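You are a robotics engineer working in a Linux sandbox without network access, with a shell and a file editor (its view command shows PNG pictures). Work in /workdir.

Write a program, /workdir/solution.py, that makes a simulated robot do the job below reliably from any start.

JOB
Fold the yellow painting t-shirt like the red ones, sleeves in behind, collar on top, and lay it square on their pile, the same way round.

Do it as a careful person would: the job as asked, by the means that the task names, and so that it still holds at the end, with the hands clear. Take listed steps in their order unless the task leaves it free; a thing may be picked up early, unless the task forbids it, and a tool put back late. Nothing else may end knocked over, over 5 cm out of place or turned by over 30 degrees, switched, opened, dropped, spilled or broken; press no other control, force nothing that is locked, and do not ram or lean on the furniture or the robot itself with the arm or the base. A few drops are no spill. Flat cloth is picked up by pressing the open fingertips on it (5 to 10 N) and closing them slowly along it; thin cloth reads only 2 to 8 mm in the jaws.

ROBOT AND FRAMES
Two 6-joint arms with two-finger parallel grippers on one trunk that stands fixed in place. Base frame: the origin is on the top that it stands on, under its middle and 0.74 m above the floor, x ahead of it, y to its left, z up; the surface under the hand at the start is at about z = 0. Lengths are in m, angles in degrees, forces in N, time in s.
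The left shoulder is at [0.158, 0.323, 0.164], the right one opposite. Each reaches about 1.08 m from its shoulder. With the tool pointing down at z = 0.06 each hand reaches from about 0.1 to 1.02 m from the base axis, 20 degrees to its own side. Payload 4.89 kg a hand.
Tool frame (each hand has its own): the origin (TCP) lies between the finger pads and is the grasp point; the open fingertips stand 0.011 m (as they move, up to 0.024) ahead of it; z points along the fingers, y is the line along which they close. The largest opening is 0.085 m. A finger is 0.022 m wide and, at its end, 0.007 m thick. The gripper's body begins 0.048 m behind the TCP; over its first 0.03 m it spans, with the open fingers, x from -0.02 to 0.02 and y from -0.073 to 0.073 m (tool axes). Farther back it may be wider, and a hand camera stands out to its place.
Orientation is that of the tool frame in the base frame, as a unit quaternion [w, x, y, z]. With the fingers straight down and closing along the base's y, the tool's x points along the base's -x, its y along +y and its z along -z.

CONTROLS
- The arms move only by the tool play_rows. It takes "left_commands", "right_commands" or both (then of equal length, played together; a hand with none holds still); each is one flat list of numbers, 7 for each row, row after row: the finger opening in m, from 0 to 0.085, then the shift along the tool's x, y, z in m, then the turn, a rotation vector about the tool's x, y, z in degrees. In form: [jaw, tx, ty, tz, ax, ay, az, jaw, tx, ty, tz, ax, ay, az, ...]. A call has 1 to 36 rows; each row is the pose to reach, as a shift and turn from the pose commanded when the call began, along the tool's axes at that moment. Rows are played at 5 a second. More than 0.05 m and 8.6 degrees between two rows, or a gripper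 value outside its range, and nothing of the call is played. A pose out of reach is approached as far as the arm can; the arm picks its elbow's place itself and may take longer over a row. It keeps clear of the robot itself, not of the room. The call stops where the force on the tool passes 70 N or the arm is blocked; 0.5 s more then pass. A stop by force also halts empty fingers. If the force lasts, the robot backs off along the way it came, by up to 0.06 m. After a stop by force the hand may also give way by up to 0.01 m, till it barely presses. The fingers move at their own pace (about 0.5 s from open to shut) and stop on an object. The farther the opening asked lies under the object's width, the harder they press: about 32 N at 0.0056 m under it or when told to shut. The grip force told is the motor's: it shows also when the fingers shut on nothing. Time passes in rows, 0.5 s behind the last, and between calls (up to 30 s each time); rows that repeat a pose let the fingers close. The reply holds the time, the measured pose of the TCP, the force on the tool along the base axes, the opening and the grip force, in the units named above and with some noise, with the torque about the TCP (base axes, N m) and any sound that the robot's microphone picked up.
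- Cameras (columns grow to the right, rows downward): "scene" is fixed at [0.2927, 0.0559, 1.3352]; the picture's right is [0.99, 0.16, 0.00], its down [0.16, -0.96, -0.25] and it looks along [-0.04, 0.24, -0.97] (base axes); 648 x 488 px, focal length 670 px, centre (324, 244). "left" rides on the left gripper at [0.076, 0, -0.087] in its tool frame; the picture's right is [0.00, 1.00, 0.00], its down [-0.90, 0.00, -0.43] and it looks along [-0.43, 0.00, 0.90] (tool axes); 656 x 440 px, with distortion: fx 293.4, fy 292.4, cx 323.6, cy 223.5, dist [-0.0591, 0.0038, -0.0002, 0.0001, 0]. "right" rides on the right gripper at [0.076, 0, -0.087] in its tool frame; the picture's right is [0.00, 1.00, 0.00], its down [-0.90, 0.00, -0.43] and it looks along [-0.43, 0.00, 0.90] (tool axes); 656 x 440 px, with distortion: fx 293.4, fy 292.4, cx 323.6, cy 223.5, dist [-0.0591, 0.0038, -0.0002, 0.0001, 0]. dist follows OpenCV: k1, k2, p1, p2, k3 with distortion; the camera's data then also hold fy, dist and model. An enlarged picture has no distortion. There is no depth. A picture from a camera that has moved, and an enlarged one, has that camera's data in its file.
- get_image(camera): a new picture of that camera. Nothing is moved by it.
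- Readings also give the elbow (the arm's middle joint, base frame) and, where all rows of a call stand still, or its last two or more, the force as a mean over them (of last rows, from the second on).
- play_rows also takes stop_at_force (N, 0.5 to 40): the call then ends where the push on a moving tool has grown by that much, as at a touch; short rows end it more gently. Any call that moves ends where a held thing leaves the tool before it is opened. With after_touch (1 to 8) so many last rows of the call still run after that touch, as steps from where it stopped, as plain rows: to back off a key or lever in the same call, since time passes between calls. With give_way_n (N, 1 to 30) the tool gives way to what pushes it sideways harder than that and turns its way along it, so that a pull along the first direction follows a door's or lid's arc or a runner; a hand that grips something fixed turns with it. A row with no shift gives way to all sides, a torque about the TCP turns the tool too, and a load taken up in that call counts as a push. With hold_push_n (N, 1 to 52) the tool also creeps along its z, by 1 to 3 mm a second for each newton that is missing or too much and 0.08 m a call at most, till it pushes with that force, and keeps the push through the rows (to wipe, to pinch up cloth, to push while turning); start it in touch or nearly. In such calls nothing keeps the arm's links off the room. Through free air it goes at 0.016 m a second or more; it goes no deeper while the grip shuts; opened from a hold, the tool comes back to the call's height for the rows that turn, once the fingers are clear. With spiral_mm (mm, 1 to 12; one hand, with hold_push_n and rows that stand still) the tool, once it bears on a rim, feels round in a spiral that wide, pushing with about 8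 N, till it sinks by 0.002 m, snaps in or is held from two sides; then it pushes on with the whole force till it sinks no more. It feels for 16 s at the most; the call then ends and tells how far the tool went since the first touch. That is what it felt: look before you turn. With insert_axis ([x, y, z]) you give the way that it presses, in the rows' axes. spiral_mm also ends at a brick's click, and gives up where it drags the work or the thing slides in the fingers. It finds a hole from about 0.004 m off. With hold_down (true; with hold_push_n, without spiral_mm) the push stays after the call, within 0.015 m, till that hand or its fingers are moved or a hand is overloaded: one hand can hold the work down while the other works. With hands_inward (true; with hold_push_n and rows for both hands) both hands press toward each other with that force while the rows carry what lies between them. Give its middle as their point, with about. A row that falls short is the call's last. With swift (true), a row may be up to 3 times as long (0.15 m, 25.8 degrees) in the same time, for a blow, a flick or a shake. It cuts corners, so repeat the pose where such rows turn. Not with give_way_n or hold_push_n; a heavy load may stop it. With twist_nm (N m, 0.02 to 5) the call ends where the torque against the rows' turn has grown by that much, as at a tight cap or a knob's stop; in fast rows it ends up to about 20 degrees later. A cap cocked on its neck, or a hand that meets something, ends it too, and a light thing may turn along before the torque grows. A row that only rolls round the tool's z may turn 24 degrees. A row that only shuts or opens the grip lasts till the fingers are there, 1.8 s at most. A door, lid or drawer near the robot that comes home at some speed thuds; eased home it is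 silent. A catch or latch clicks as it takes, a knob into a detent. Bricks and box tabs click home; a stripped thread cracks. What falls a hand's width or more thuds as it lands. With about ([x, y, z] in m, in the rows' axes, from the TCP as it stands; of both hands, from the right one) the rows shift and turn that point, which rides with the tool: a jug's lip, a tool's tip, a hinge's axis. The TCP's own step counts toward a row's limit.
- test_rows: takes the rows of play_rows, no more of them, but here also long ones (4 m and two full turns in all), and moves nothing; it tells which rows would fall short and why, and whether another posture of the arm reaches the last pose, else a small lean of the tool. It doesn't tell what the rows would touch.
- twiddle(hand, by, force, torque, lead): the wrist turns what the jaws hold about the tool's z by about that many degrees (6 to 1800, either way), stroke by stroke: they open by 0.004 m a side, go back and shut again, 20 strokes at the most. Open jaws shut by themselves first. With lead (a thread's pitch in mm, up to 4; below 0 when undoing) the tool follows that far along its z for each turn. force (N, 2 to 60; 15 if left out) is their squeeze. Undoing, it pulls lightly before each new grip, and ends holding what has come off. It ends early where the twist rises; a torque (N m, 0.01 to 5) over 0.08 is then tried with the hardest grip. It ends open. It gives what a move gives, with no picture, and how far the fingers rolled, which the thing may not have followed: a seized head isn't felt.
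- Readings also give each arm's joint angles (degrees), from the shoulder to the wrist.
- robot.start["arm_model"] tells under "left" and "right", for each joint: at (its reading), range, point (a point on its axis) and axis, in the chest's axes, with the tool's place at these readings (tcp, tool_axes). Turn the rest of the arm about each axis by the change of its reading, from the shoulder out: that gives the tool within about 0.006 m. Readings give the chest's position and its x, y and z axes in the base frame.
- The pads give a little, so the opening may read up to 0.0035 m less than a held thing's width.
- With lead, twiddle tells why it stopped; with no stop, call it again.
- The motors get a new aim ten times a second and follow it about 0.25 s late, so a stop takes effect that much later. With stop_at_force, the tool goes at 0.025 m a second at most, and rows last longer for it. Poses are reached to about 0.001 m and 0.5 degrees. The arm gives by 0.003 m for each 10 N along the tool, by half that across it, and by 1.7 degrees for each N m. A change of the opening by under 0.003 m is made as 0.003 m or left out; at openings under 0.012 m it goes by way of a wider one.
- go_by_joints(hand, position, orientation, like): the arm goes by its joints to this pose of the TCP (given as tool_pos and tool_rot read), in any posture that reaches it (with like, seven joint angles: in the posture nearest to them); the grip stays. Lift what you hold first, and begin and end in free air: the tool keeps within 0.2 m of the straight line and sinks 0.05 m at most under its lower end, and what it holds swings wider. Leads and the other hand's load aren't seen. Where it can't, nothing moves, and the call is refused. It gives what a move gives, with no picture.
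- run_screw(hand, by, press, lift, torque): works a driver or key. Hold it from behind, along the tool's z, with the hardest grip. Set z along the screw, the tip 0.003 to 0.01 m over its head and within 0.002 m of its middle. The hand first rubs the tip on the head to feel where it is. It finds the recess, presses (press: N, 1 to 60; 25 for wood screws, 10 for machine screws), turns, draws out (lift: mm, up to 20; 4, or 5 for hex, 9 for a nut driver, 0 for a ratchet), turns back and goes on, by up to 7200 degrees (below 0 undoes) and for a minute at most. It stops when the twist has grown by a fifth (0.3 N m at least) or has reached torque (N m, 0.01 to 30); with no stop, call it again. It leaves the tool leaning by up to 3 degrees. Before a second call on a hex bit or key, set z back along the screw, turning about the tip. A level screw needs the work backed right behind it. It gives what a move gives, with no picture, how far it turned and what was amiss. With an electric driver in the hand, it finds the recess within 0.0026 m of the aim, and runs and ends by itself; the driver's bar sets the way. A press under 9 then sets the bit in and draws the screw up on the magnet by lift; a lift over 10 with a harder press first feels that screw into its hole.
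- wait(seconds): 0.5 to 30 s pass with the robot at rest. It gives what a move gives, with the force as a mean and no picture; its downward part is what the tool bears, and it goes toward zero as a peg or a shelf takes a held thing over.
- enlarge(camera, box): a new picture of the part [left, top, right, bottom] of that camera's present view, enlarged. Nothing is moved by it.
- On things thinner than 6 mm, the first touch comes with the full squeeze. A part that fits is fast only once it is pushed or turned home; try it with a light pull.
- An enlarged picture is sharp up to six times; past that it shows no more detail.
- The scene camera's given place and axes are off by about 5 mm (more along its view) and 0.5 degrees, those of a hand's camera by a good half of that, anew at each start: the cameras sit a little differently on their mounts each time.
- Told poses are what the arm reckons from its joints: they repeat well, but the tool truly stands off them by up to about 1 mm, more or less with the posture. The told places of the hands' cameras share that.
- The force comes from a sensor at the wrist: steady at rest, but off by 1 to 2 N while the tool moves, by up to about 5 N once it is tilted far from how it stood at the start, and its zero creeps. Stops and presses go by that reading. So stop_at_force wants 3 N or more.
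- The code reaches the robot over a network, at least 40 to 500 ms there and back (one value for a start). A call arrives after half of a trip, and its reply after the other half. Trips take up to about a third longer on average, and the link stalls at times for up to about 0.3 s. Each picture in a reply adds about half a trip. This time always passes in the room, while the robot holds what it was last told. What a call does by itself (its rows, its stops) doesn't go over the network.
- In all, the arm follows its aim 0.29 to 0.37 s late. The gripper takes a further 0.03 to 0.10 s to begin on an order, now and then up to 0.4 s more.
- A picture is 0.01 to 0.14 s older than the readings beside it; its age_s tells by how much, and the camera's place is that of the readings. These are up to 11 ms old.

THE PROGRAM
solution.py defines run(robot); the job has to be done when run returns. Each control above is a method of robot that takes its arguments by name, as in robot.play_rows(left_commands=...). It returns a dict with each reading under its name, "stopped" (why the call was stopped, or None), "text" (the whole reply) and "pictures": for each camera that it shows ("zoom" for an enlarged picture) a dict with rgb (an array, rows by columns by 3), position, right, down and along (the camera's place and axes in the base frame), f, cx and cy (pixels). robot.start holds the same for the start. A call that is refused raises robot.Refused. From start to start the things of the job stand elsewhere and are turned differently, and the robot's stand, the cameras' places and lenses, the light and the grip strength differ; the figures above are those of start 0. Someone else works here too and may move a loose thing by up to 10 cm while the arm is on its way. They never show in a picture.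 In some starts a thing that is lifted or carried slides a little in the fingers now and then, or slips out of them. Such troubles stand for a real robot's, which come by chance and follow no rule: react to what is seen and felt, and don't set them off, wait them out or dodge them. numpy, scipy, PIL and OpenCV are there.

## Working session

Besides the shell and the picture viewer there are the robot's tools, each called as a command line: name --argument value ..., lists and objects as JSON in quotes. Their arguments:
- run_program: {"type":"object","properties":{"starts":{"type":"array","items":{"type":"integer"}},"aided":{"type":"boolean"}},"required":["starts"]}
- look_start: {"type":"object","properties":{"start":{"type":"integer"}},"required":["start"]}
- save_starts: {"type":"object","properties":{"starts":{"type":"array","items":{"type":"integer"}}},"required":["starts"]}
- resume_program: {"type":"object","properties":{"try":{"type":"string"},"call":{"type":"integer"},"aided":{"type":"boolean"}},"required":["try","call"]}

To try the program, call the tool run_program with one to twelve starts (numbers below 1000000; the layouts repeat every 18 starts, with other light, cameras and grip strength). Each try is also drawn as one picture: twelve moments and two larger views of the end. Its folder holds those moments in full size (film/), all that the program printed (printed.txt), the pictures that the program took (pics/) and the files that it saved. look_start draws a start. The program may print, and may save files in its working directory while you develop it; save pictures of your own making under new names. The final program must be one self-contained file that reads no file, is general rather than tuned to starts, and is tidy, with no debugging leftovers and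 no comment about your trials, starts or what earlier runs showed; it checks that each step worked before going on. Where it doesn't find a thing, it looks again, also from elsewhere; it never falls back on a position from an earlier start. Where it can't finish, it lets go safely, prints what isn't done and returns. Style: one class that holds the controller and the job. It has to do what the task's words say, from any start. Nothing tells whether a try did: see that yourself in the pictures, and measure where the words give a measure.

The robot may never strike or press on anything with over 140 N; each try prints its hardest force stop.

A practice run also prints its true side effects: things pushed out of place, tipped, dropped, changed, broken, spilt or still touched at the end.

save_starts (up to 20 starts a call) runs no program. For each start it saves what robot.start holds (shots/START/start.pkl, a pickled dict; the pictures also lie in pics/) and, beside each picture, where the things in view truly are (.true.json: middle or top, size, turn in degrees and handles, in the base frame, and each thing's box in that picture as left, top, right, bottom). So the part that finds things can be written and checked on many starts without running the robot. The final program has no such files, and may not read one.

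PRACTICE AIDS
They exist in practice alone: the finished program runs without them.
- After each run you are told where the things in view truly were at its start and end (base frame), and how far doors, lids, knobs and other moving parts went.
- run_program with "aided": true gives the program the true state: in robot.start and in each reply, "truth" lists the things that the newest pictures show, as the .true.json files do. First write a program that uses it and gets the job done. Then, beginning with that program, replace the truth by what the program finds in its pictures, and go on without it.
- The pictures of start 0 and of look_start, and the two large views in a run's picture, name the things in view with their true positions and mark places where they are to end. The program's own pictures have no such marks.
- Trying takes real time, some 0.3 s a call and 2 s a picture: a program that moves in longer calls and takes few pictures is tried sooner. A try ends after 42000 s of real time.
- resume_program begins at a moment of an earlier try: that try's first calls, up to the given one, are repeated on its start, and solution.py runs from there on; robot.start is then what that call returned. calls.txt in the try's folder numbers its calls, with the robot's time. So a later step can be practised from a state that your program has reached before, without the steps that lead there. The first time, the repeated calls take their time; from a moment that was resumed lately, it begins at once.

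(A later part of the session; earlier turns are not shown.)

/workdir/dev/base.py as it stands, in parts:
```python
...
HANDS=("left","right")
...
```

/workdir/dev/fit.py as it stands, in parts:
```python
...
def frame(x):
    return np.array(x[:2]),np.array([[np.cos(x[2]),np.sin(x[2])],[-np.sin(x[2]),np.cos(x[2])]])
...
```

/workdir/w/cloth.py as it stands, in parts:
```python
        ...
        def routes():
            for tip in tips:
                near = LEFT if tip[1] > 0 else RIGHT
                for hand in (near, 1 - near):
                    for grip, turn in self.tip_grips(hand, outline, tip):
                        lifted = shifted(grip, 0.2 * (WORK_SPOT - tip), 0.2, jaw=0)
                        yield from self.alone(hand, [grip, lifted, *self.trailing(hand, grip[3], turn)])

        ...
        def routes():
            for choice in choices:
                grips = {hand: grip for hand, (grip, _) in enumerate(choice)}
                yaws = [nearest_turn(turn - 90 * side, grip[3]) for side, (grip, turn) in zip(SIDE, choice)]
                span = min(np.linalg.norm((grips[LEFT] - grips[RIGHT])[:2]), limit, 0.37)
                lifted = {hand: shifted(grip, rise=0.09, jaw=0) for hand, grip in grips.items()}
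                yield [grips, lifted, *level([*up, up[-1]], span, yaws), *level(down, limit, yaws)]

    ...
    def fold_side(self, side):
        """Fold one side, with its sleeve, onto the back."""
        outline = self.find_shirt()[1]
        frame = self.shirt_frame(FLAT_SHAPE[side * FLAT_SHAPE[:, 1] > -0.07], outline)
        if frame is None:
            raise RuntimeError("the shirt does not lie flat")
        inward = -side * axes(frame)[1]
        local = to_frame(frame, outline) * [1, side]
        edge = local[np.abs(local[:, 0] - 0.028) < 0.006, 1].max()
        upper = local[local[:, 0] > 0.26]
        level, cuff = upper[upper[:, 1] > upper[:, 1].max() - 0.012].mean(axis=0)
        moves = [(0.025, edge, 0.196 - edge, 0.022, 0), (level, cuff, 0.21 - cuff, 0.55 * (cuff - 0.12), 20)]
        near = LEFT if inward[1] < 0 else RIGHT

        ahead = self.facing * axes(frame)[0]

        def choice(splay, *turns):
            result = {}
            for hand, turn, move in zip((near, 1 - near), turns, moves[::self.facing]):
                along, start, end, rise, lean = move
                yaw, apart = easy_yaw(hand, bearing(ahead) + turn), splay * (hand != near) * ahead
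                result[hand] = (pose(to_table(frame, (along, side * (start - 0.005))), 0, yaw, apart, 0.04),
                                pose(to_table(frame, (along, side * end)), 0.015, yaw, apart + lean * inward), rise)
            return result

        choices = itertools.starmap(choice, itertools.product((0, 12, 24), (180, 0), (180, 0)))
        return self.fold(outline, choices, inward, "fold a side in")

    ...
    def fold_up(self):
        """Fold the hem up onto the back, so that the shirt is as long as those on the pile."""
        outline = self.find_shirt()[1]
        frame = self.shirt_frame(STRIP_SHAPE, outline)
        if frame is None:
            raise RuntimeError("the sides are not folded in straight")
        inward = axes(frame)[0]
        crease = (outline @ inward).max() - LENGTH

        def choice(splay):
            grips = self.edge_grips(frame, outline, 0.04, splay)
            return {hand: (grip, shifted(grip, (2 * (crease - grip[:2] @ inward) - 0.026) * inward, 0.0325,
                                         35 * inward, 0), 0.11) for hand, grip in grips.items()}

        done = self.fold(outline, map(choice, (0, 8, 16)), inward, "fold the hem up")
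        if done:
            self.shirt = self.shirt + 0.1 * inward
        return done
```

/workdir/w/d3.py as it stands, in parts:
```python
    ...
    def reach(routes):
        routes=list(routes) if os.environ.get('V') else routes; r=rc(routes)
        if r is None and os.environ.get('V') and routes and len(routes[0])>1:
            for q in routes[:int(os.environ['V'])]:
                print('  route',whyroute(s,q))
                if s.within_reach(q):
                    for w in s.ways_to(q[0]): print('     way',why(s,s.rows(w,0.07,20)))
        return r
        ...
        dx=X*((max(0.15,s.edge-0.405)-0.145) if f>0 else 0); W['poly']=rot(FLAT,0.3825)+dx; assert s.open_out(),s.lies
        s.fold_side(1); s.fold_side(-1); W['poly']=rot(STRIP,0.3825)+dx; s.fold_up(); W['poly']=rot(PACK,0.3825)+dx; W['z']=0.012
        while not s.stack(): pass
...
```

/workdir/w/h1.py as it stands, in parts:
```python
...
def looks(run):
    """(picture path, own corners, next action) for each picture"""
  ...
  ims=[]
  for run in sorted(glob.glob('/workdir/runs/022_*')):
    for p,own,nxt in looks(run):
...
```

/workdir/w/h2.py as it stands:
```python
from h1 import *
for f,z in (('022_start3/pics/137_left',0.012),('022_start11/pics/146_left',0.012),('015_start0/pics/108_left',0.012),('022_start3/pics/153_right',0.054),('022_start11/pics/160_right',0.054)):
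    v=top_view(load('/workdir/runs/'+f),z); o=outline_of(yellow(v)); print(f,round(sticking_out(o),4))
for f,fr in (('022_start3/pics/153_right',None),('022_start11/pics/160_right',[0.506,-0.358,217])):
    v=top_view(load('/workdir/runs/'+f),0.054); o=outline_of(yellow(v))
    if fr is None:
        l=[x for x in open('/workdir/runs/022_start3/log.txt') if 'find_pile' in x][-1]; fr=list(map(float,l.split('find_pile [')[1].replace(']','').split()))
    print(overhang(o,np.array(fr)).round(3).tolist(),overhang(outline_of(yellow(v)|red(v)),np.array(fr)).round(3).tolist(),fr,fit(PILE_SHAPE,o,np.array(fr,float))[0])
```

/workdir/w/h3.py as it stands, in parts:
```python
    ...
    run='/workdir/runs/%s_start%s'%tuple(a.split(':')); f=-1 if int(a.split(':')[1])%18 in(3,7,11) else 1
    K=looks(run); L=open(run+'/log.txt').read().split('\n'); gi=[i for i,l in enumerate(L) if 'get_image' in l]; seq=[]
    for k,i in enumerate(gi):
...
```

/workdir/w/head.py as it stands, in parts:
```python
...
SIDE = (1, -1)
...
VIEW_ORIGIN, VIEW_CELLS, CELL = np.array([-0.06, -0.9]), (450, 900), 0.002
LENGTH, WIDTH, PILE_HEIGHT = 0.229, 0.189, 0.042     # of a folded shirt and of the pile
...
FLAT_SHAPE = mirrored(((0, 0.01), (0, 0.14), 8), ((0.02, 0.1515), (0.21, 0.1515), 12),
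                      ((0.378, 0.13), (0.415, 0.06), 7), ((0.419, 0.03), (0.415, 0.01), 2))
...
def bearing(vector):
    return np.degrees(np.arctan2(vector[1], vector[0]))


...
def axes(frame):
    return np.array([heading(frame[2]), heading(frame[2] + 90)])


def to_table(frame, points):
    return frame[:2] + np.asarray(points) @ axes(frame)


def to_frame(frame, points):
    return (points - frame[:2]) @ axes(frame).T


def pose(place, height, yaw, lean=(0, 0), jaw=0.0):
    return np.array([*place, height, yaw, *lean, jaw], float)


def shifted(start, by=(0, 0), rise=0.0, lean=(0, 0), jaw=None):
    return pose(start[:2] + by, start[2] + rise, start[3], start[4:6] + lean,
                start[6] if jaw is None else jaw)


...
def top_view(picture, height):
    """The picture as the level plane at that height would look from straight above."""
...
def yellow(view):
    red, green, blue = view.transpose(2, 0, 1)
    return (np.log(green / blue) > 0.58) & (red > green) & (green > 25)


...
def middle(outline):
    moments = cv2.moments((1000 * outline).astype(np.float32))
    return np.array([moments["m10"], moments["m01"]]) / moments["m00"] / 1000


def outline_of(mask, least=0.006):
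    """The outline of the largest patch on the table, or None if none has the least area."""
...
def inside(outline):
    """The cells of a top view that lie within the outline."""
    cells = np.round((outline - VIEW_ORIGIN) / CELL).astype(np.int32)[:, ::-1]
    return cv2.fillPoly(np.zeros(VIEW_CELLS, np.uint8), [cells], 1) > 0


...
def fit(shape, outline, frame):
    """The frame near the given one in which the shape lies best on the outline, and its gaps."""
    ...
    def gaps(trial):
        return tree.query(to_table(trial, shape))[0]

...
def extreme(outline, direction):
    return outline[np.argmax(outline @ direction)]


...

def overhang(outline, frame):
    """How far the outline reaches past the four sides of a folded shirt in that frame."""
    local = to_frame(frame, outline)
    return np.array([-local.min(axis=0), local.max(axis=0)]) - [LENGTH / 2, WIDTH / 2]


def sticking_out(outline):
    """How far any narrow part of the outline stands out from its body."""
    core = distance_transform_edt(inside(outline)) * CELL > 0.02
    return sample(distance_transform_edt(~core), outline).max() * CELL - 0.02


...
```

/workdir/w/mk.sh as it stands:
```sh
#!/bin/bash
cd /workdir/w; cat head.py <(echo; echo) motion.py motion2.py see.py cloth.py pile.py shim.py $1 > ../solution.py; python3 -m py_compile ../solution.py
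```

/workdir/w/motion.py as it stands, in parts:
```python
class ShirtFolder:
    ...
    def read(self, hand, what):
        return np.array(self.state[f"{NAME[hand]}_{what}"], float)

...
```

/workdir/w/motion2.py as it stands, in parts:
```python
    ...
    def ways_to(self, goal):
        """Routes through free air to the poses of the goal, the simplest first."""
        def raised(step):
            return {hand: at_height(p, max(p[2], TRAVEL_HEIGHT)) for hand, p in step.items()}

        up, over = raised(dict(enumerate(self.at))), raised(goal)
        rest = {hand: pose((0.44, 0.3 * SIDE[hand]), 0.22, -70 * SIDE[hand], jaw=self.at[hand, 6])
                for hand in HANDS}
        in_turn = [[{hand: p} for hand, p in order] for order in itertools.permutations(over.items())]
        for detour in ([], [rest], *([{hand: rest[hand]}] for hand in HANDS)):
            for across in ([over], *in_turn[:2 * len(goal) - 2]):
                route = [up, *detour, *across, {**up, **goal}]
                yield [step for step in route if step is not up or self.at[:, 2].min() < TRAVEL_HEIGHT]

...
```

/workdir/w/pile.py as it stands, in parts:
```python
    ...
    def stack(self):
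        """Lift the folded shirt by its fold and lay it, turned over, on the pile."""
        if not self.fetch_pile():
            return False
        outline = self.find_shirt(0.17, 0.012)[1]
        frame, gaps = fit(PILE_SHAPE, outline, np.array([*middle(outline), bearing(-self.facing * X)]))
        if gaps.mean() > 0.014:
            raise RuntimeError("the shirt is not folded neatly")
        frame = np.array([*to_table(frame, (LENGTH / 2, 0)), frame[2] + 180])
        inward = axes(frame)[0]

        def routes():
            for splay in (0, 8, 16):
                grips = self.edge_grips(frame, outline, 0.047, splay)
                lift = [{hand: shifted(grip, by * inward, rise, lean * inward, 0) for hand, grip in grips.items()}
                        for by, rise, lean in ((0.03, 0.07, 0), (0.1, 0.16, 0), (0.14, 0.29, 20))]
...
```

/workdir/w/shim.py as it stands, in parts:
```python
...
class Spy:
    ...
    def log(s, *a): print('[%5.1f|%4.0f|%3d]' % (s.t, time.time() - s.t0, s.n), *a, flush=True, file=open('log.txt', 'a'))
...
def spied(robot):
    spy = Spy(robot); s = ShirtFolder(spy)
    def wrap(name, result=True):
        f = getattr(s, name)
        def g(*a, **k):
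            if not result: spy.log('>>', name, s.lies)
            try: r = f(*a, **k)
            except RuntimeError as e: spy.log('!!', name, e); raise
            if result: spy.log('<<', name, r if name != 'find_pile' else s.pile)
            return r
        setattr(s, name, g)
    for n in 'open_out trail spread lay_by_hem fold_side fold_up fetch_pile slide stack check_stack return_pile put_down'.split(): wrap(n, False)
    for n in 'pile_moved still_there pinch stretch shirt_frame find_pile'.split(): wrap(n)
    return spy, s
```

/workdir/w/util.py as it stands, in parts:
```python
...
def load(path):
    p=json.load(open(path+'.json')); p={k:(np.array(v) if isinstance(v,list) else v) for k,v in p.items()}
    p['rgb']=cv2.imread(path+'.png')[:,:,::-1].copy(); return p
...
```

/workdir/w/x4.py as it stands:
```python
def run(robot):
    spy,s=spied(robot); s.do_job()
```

View /tmp/m.png

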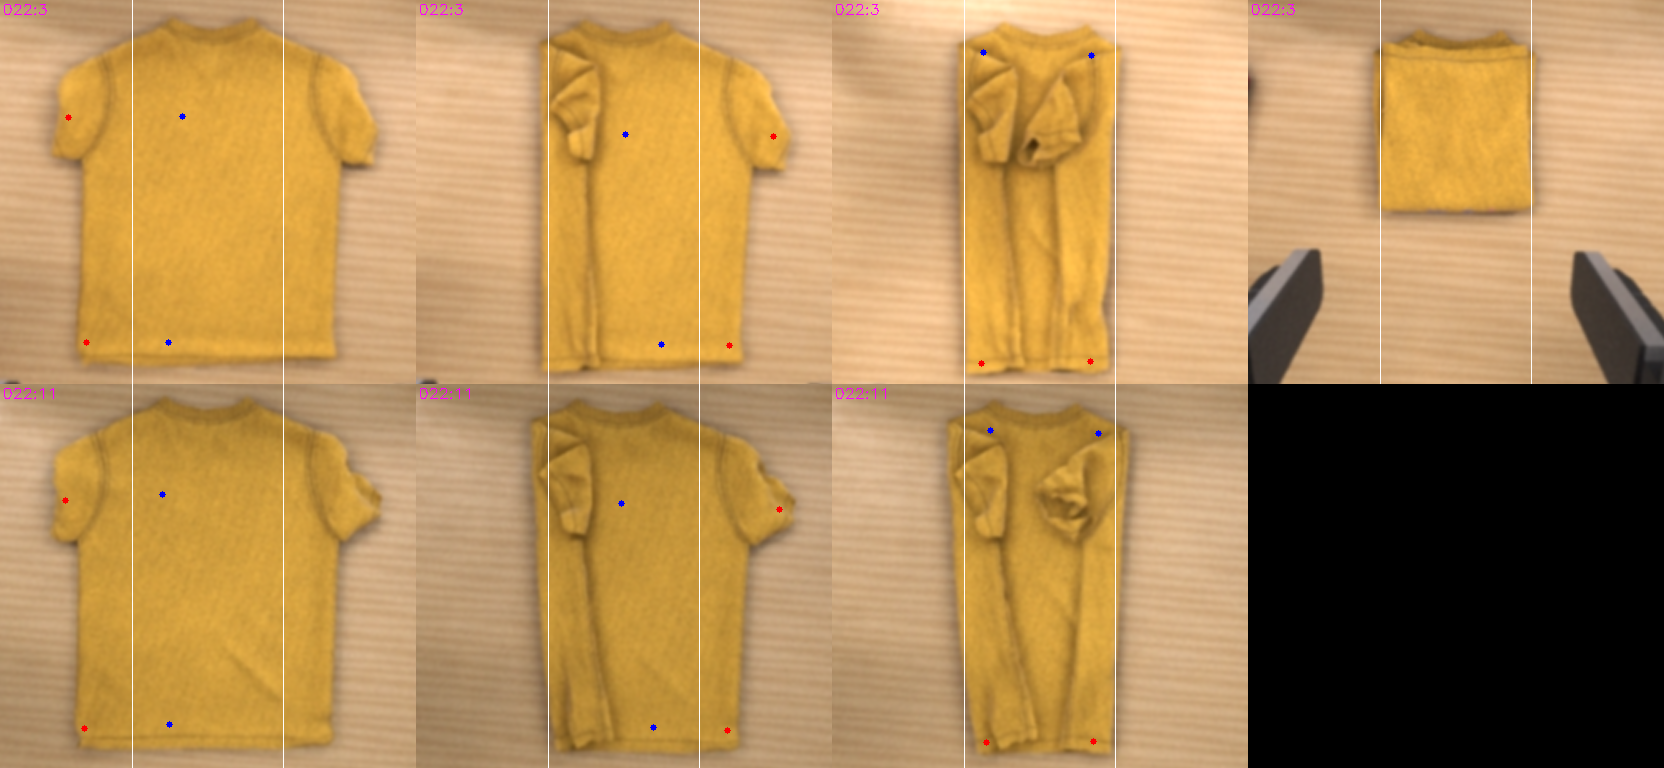

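```bash
cd /workdir/w && cat > h4.py <<'E'
from h3 import *
for run in sorted(glob.glob('/workdir/runs/022_*')):
    f=-1 if int(run.split('start')[1])%18 in(3,7,11) else 1
    L=open(run+'/log.txt').read().split('\n'); gi=[i for i,l in enumerate(L) if 'get_image' in l]; K=looks(run); neck=None
    for (p,own,nxt),i in zip(K,gi):
        m=re.search(r'neck (\[.*\]) open',L[i+1]); neck=np.array(ast.literal_eval(m[1]))[:2] if m else neck
        act=next((l for l in L[i::-1] if '>>' in l),'')
        if 'shirt_frame' not in nxt or 'fold_up' in act: continue
        o=outline_of(yellow(top_view(load(p),0.006))); fr,g=fit(FLAT_SHAPE,o,np.array([extreme(o,-f*X)[0],middle(o)[1],bearing(f*X)])); l=to_frame(fr,o)
        A=np.linspace(0.04,0.21,8); e=np.array([[h(l[abs(l[:,0]-a)<0.006,1]) for h in(np.max,np.min)] for a in A])
        w=(e[:,0]-e[:,1]).mean(); c=e.mean(1)+(0.029 if w<0.27 else 0); P=np.polyfit(A,c,1); n=to_frame(fr,neck)
        top=l[:,0].max(); t=l[l[:,0]>top-0.022,1]
        print(p[14:].replace('/pics',''),act.split('>> ')[1][:9],'gaps %.4f %.3f'%(g.mean(),g.max()),'w %.3f len %.3f'%(w,top-l[:,0].min()),'neck',n.round(3),'err fit %.3f line %.3f mean %.3f collar %.3f'%(-n[1],np.polyval(P,0.4)-n[1],c.mean()-n[1],(t.max()+t.min())/2-n[1]))
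E
python3 h4.py
```

```text
022_start0/079_left open_out  gaps 0.0033 0.025 w 0.307 len 0.432 neck [0.414 0.017] err fit -0.017 line -0.016 mean -0.017 collar -0.017
022_start0/082_left fold_side gaps 0.0035 0.021 w 0.307 len 0.434 neck [0.413 0.022] err fit -0.022 line -0.015 mean -0.021 collar -0.019
022_start0/161_left open_out  gaps 0.0056 0.014 w 0.309 len 0.415 neck [0.407 0.006] err fit -0.006 line -0.007 mean -0.006 collar -0.002
022_start0/164_left fold_side gaps 0.0056 0.015 w 0.308 len 0.414 neck [0.406 0.006] err fit -0.006 line -0.006 mean -0.006 collar -0.003
022_start0/246_left open_out  gaps 0.0127 0.046 w 0.310 len 0.384 neck [0.374 0.017] err fit -0.017 line 0.006 mean -0.014 collar -0.024
022_start1/084_left open_out  gaps 0.0058 0.027 w 0.318 len 0.437 neck [0.422 0.004] err fit -0.004 line 0.005 mean 0.001 collar -0.000
022_start1/087_left fold_side gaps 0.0057 0.027 w 0.317 len 0.437 neck [0.421 0.006] err fit -0.006 line 0.004 mean -0.002 collar -0.001
022_start1/170_left open_out  gaps 0.0055 0.013 w 0.319 len 0.413 neck [0.409 0.004] err fit -0.004 line 0.003 mean -0.002 collar -0.002
022_start1/174_left fold_side gaps 0.0056 0.014 w 0.319 len 0.414 neck [ 0.409 -0.002] err fit 0.002 line 0.002 mean -0.000 collar 0.000
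022_start1/258_left open_out  gaps 0.0063 0.024 w 0.314 len 0.413 neck [ 0.408 -0.02 ] err fit 0.020 line 0.000 mean 0.020 collar 0.017
022_start11/083_left open_out  gaps 0.0079 0.017 w 0.321 len 0.439 neck [0.421 0.009] err fit -0.009 line -0.011 mean -0.004 collar -0.004
022_start11/086_left fold_side gaps 0.0078 0.014 w 0.320 len 0.441 neck [0.419 0.004] err fit -0.004 line -0.013 mean -0.005 collar -0.004
022_start11/102_left fold_side gaps 0.0173 0.066 w 0.248 len 0.441 neck [0.418 0.02 ] err fit -0.020 line -0.004 mean -0.017 collar -0.007
022_start14/079_left open_out  gaps 0.0063 0.023 w 0.314 len 0.414 neck [0.411 0.021] err fit -0.021 line -0.004 mean -0.020 collar -0.020
022_start14/082_left fold_side gaps 0.0064 0.024 w 0.314 len 0.411 neck [0.411 0.019] err fit -0.019 line -0.003 mean -0.017 collar -0.021
022_start14/155_left open_out  gaps 0.0054 0.012 w 0.316 len 0.420 neck [ 0.416 -0.012] err fit 0.012 line 0.002 mean 0.009 collar 0.014
022_start14/159_left fold_side gaps 0.0055 0.013 w 0.316 len 0.421 neck [ 0.415 -0.012] err fit 0.012 line 0.002 mean 0.009 collar 0.015
022_start3/079_left open_out  gaps 0.0053 0.016 w 0.320 len 0.434 neck [ 0.411 -0.005] err fit 0.005 line -0.008 mean 0.008 collar 0.005
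022_start3/082_left fold_side gaps 0.0055 0.015 w 0.320 len 0.434 neck [ 0.411 -0.007] err fit 0.007 line -0.007 mean 0.008 collar 0.006
022_start3/096_left fold_side gaps 0.0144 0.050 w 0.253 len 0.440 neck [0.411 0.001] err fit -0.001 line -0.003 mean 0.004 collar 0.008
022_start5/090_left open_out  gaps 0.0046 0.012 w 0.309 len 0.440 neck [0.425 0.006] err fit -0.006 line -0.017 mean -0.007 collar -0.005
022_start5/093_left fold_side gaps 0.0045 0.012 w 0.310 len 0.440 neck [0.423 0.003] err fit -0.003 line -0.015 mean -0.004 collar -0.001
```

```bash
cd /workdir/w && cat > h5.py <<'E'
from h3 import *
import pickle
data=[]
for run in sorted(glob.glob('/workdir/runs/022_*')):
    f=-1 if int(run.split('start')[1])%18 in(3,7,11) else 1
    L=open(run+'/log.txt').read().split('\n'); gi=[i for i,l in enumerate(L) if 'get_image' in l]; K=looks(run); neck=None; last=None
    for (p,own,nxt),i in zip(K,gi):
        m=re.search(r'neck (\[.*\]) open',L[i+1]); neck=np.array(ast.literal_eval(m[1]))[:2] if m else neck
        if 'shirt_frame' in nxt and m: data.append((p,f,neck))
pickle.dump(data,open('necks.pkl','wb')); ims=[]
for p,f,neck in data:
    v=top_view(load(p),0.006); o=outline_of(yellow(v)); fr=np.array([*neck,bearing(f*X)])
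    a,b=np.meshgrid(np.arange(0.04,-0.11,-0.001),np.arange(0.19,-0.19,-0.001),indexing='ij'); P=(to_table(fr,np.dstack([a,b]))-VIEW_ORIGIN)/CELL
    im=np.clip(cv2.remap(v,P[...,1].astype(np.float32),P[...,0].astype(np.float32),cv2.INTER_CUBIC),0,255).astype(np.uint8)[:,:,::-1].copy()
    for q in to_frame(fr,o): cv2.circle(im,(int((0.19-q[1])*1000),int((0.04-q[0])*1000)),0,(0,0,255),-1)
    cv2.circle(im,(190,40),2,(255,0,0),-1); cv2.putText(im,p[14:].replace('/pics',''),(2,12),0,0.4,(255,0,255),1); ims.append(im)
while len(ims)%4: ims.append(0*ims[0])
cv2.imwrite('/tmp/m.png',np.vstack([np.hstack(ims[i:i+4]) for i in range(0,len(ims),4)]))
E
python3 h5.py
```

```text
(no output)
```

View /tmp/m.png

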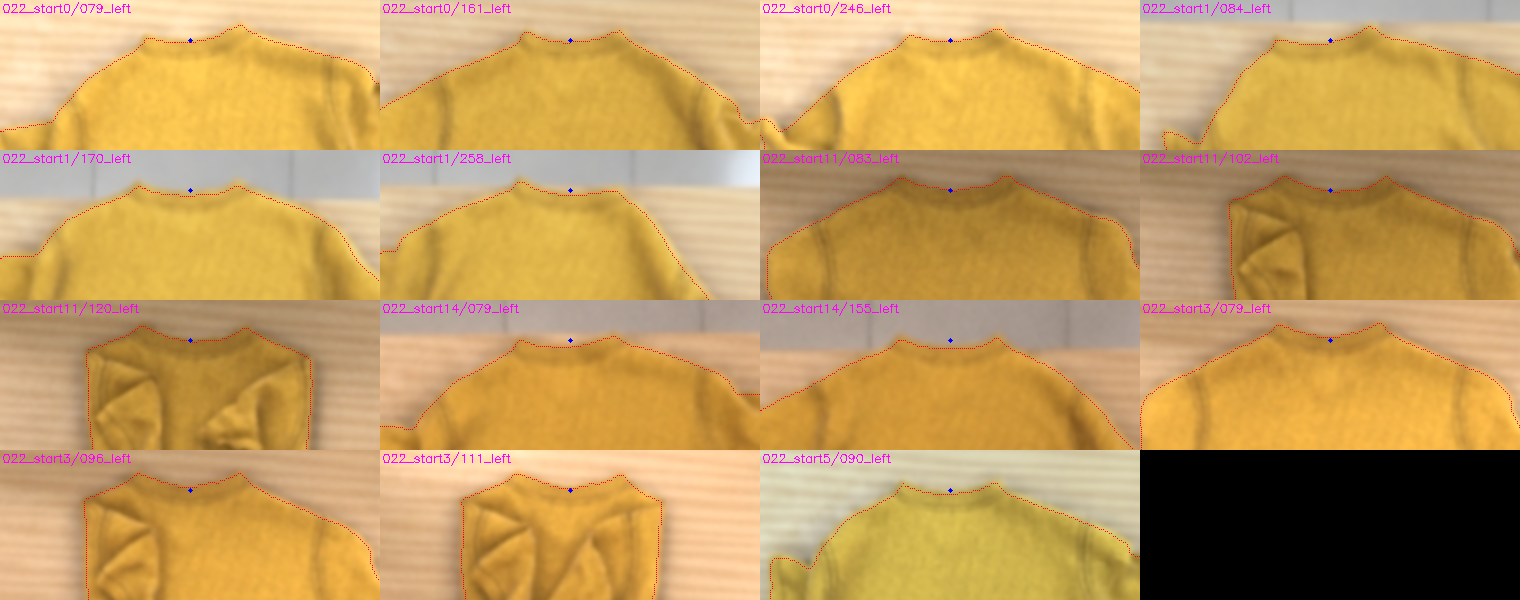

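```bash
cd /workdir/w && python3 - <<'E'
def sub(f,a,b):
    s=open(f).read(); assert s.count(a)==1,(f,a,s.count(a)); open(f,'w').write(s.replace(a,b))
sub('head.py','''def overhang(outline, frame):''','''def collar_of(outline, direction):
    """The middle between the two tips of the collar, at the shirt's end in that direction."""
    hull = cv2.approxPolyDP(cv2.convexHull(outline.astype(np.float32)), 0.003, True)[:, 0]
    sides = np.roll(hull, -1, axis=0) - hull
    return extreme((hull + sides / 2)[np.linalg.norm(sides, axis=1) > 0.07], direction)


def centre_line(outline, frame, offset):
    """The frame, turned to run through the collar and at the offset from the middle of the body."""
    along, across = to_frame(frame, outline).T
    marks = [to_frame(frame, collar_of(outline, axes(frame)[0]))]
    for level in np.linspace(0.05, 0.21, 8):
        row = across[np.abs(along - level) < 0.006]
        marks.append((level, (row.max() + row.min()) / 2 + offset))
    slope, start = np.polyfit(*np.transpose(marks), 1)
    return np.array([*to_table(frame, (0, start)), frame[2] + np.degrees(slope)])


def overhang(outline, frame):''')
sub('head.py','''    core = distance_transform_edt(inside(outline)) * CELL > 0.02
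''','''    core = distance_transform_edt(distance_transform_edt(~inside(outline)) * CELL < 0.015) * CELL > 0.035
''')
sub('cloth.py','''        inward = -side * axes(frame)[1]
''','''        frame = centre_line(outline, frame, -0.029 if side < 0 else 0)
        inward = -side * axes(frame)[1]
''')
sub('cloth.py','0.21 - cuff','0.204 - cuff')
sub('cloth.py','''        """Fold one side, with its sleeve, onto the back."""''','''        """Fold one side, with its sleeve, onto the back: first side 1, then side -1."""''')
s=open('d3.py').read().replace("and len(routes[0])>1","").replace("s.fold_side(1); s.fold_side(-1);","s.fold_side(1); P=W['poly'].copy(); P[:,1]=f*np.minimum(f*P[:,1],0.095); W['poly']=P; s.fold_side(-1);"); open('d3.py','w').write(s)
E
./mk.sh x4.py; python3 - <<'E'
from h3 import *
for p,f,neck in pickle.load(open('necks.pkl','rb')):
    o=outline_of(yellow(top_view(load(p),0.006))); print((1000*(collar_of(o,f*X)-neck)).round(),end=' ')
E
echo; python3 h2.py | head -5; V=1 python3 d3.py 17 | cut -c1-250 | tail -8
```

```text
[ 8. -4.] [ 8. -2.] [ 7. -1.] [6. 7.] [4. 1.] [3. 2.] [-13.   4.] [-14.   5.] [-13.   4.] [2. 5.] [1. 2.] [-16.  -1.] [-17.  -1.] [-15.  -1.] [6. 0.] 
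022_start3/pics/137_left 0.0056
022_start11/pics/146_left 0.006
015_start0/pics/108_left 0.0069
022_start3/pics/153_right 0.0141
022_start11/pics/160_right 0.006
     way [('Rreach', np.float64(-1.0), '0/20', [[0.49, 0.55, 0.13, -86.19, -10.31, 4.32], [0.5, 0.41, 0.13, 93.81, -9.65, -5.65]])]
     way [('arms', np.float64(-0.074), '6/20', [[0.45, 0.31, 0.23, -64.62, 0.88, 0.0], [0.49, 0.34, 0.14, 91.98, -8.9, -5.22]]), ('Rreach', np.float64(-1.0), '0/20', [[0.49, 0.55, 0.13, -86.19, -10.31, 4.32], [0.5, 0.41, 0.13, 93.81, -9.65, -5.65]])]
     way [('arms', np.float64(-0.071), '4/25', [[0.45, 0.35, 0.2, -73.24, -2.06, 0.86], [0.5, 0.41, 0.13, 93.81, -9.65, -5.65]]), ('Rreach', np.float64(-1.0), '0/25', [[0.49, 0.55, 0.13, -86.19, -10.31, 4.32], [0.5, 0.41, 0.13, 93.81, -9.65, -5.65]])
     way [('arms', np.float64(-0.072), '6/25', [[0.44, 0.3, 0.22, -70.0, 0.0, 0.0], [0.49, 0.34, 0.14, 91.98, -8.9, -5.22]]), ('Rreach', np.float64(-1.0), '0/25', [[0.49, 0.55, 0.13, -86.19, -10.31, 4.32], [0.5, 0.41, 0.13, 93.81, -9.65, -5.65]])]
     way [('Rreach', np.float64(-1.0), '0/18', [[0.49, 0.55, 0.13, -86.19, -10.31, 4.32], [0.5, 0.41, 0.13, 93.81, -9.65, -5.65]])]
     way [('Rreach', np.float64(-1.0), '0/20', [[0.49, 0.55, 0.13, -86.19, -10.31, 4.32], [0.5, 0.41, 0.13, 93.81, -9.65, -5.65]])]
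     way [('Rreach', np.float64(-1.0), '0/20', [[0.49, 0.55, 0.13, -86.19, -10.31, 4.32], [0.5, 0.41, 0.13, 93.81, -9.65, -5.65]])]
17 182 4.1 edge 0.520 1 | L-76/22 | L-102/0 R31/0 | L-157/0 R52/0 | L-97/0 R82/0 | L-179/4 R180/0 | R189/0 L-170/0 | L-87/0 R92/0 | L-87/0 R92/0 | ERROR the arms find no way to look at the table
```

```bash
cd /workdir/w && python3 - <<'E'
def sub(f,a,b):
    s=open(f).read(); assert s.count(a)==1,(f,a,s.count(a)); open(f,'w').write(s.replace(a,b))
sub('head.py','''    core = distance_transform_edt(distance_transform_edt(~inside(outline)) * CELL < 0.015) * CELL > 0.035
''','''    core = distance_transform_edt(inside(outline)) * CELL > 0.02
''')
sub('motion2.py','''        up, over = raised(dict(enumerate(self.at))), raised(goal)
        rest = {hand: pose((0.44, 0.3 * SIDE[hand]), 0.22, -70 * SIDE[hand], jaw=self.at[hand, 6])
                for hand in HANDS}
''','''        rest = {hand: pose((0.44, 0.3 * SIDE[hand]), 0.22, -70 * SIDE[hand], jaw=self.at[hand, 6])
                for hand in HANDS}
        up = raised({hand: shifted(p, 0.04 * (rest[hand] - p)[:2]) for hand, p in enumerate(self.at)})
        over = raised(goal)
''')
sub('cloth.py','''(outline @ inward).max() - LENGTH
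''','''(outline @ inward).max() - LENGTH + 0.004
''')
sub('pile.py','''        if gaps.mean() > 0.014:
''','''        excess = overhang(outline, frame).sum(axis=0) + [0.008, 0.003]
        if gaps.mean() > 0.014 or np.abs(excess).max() > 0.024 or sticking_out(outline) > 0.015:
''')
sub('shim.py',"            try: r = f(*a, **k)","""            if name == 'check_stack': spy.log('   pile', s.pile)
            try: r = f(*a, **k)""")
E
./mk.sh x4.py; seq 0 17 | OMP_NUM_THREADS=1 xargs -P2 -n1 python3 d3.py | sort -n | cut -c1-30,150-330
```

```text
0 189 1.7 edge 0.572 1 | L-25/
1 191 1.7 edge 0.520 1 | L-75/
2 190 1.7 edge 0.572 1 | L-79/
3 226 6.5 edge 0.726 -1 | R136158.24] | L-88/0 R91/0 | slide [  0.35  -0.59 182.24] | slide [  0.27  -0.59 182.24]
4 189 1.8 edge 0.574 1 | L-63/
5 213 2.9 edge 0.566 1 | L-34/8 3.81] | L-87/0 R92/0 | slide [0.29 0.46 3.81]
6 190 1.7 edge 0.568 1 | L-59/
7 216 8.1 edge 0.728 -1 | R140227.14] | L-88/0 R91/0 | slide [  0.25  -0.63 203.14]
8 189 1.7 edge 0.568 1 | L-39/
9 190 1.7 edge 0.568 1 | L-58/
10 190 1.8 edge 0.520 1 | L-60
11 214 10.1 edge 0.734 -1 | R-6 220.32] | L-88/0 R91/0 | slide [  0.24  -0.68 208.32]
12 188 1.7 edge 0.518 1 | L-51
13 214 3.7 edge 0.566 1 | L-73.46 18.01] | L-87/0 R92/0 | slide [ 0.29  0.5  18.01]
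14 189 1.7 edge 0.522 1 | L-35
15 215 3.2 edge 0.570 1 | L-590.49 20.88] | L-87/0 R92/0 | slide [ 0.37  0.61 32.88]
16 190 1.7 edge 0.570 1 | L-33
17 190 1.6 edge 0.520 1 | L-76
```

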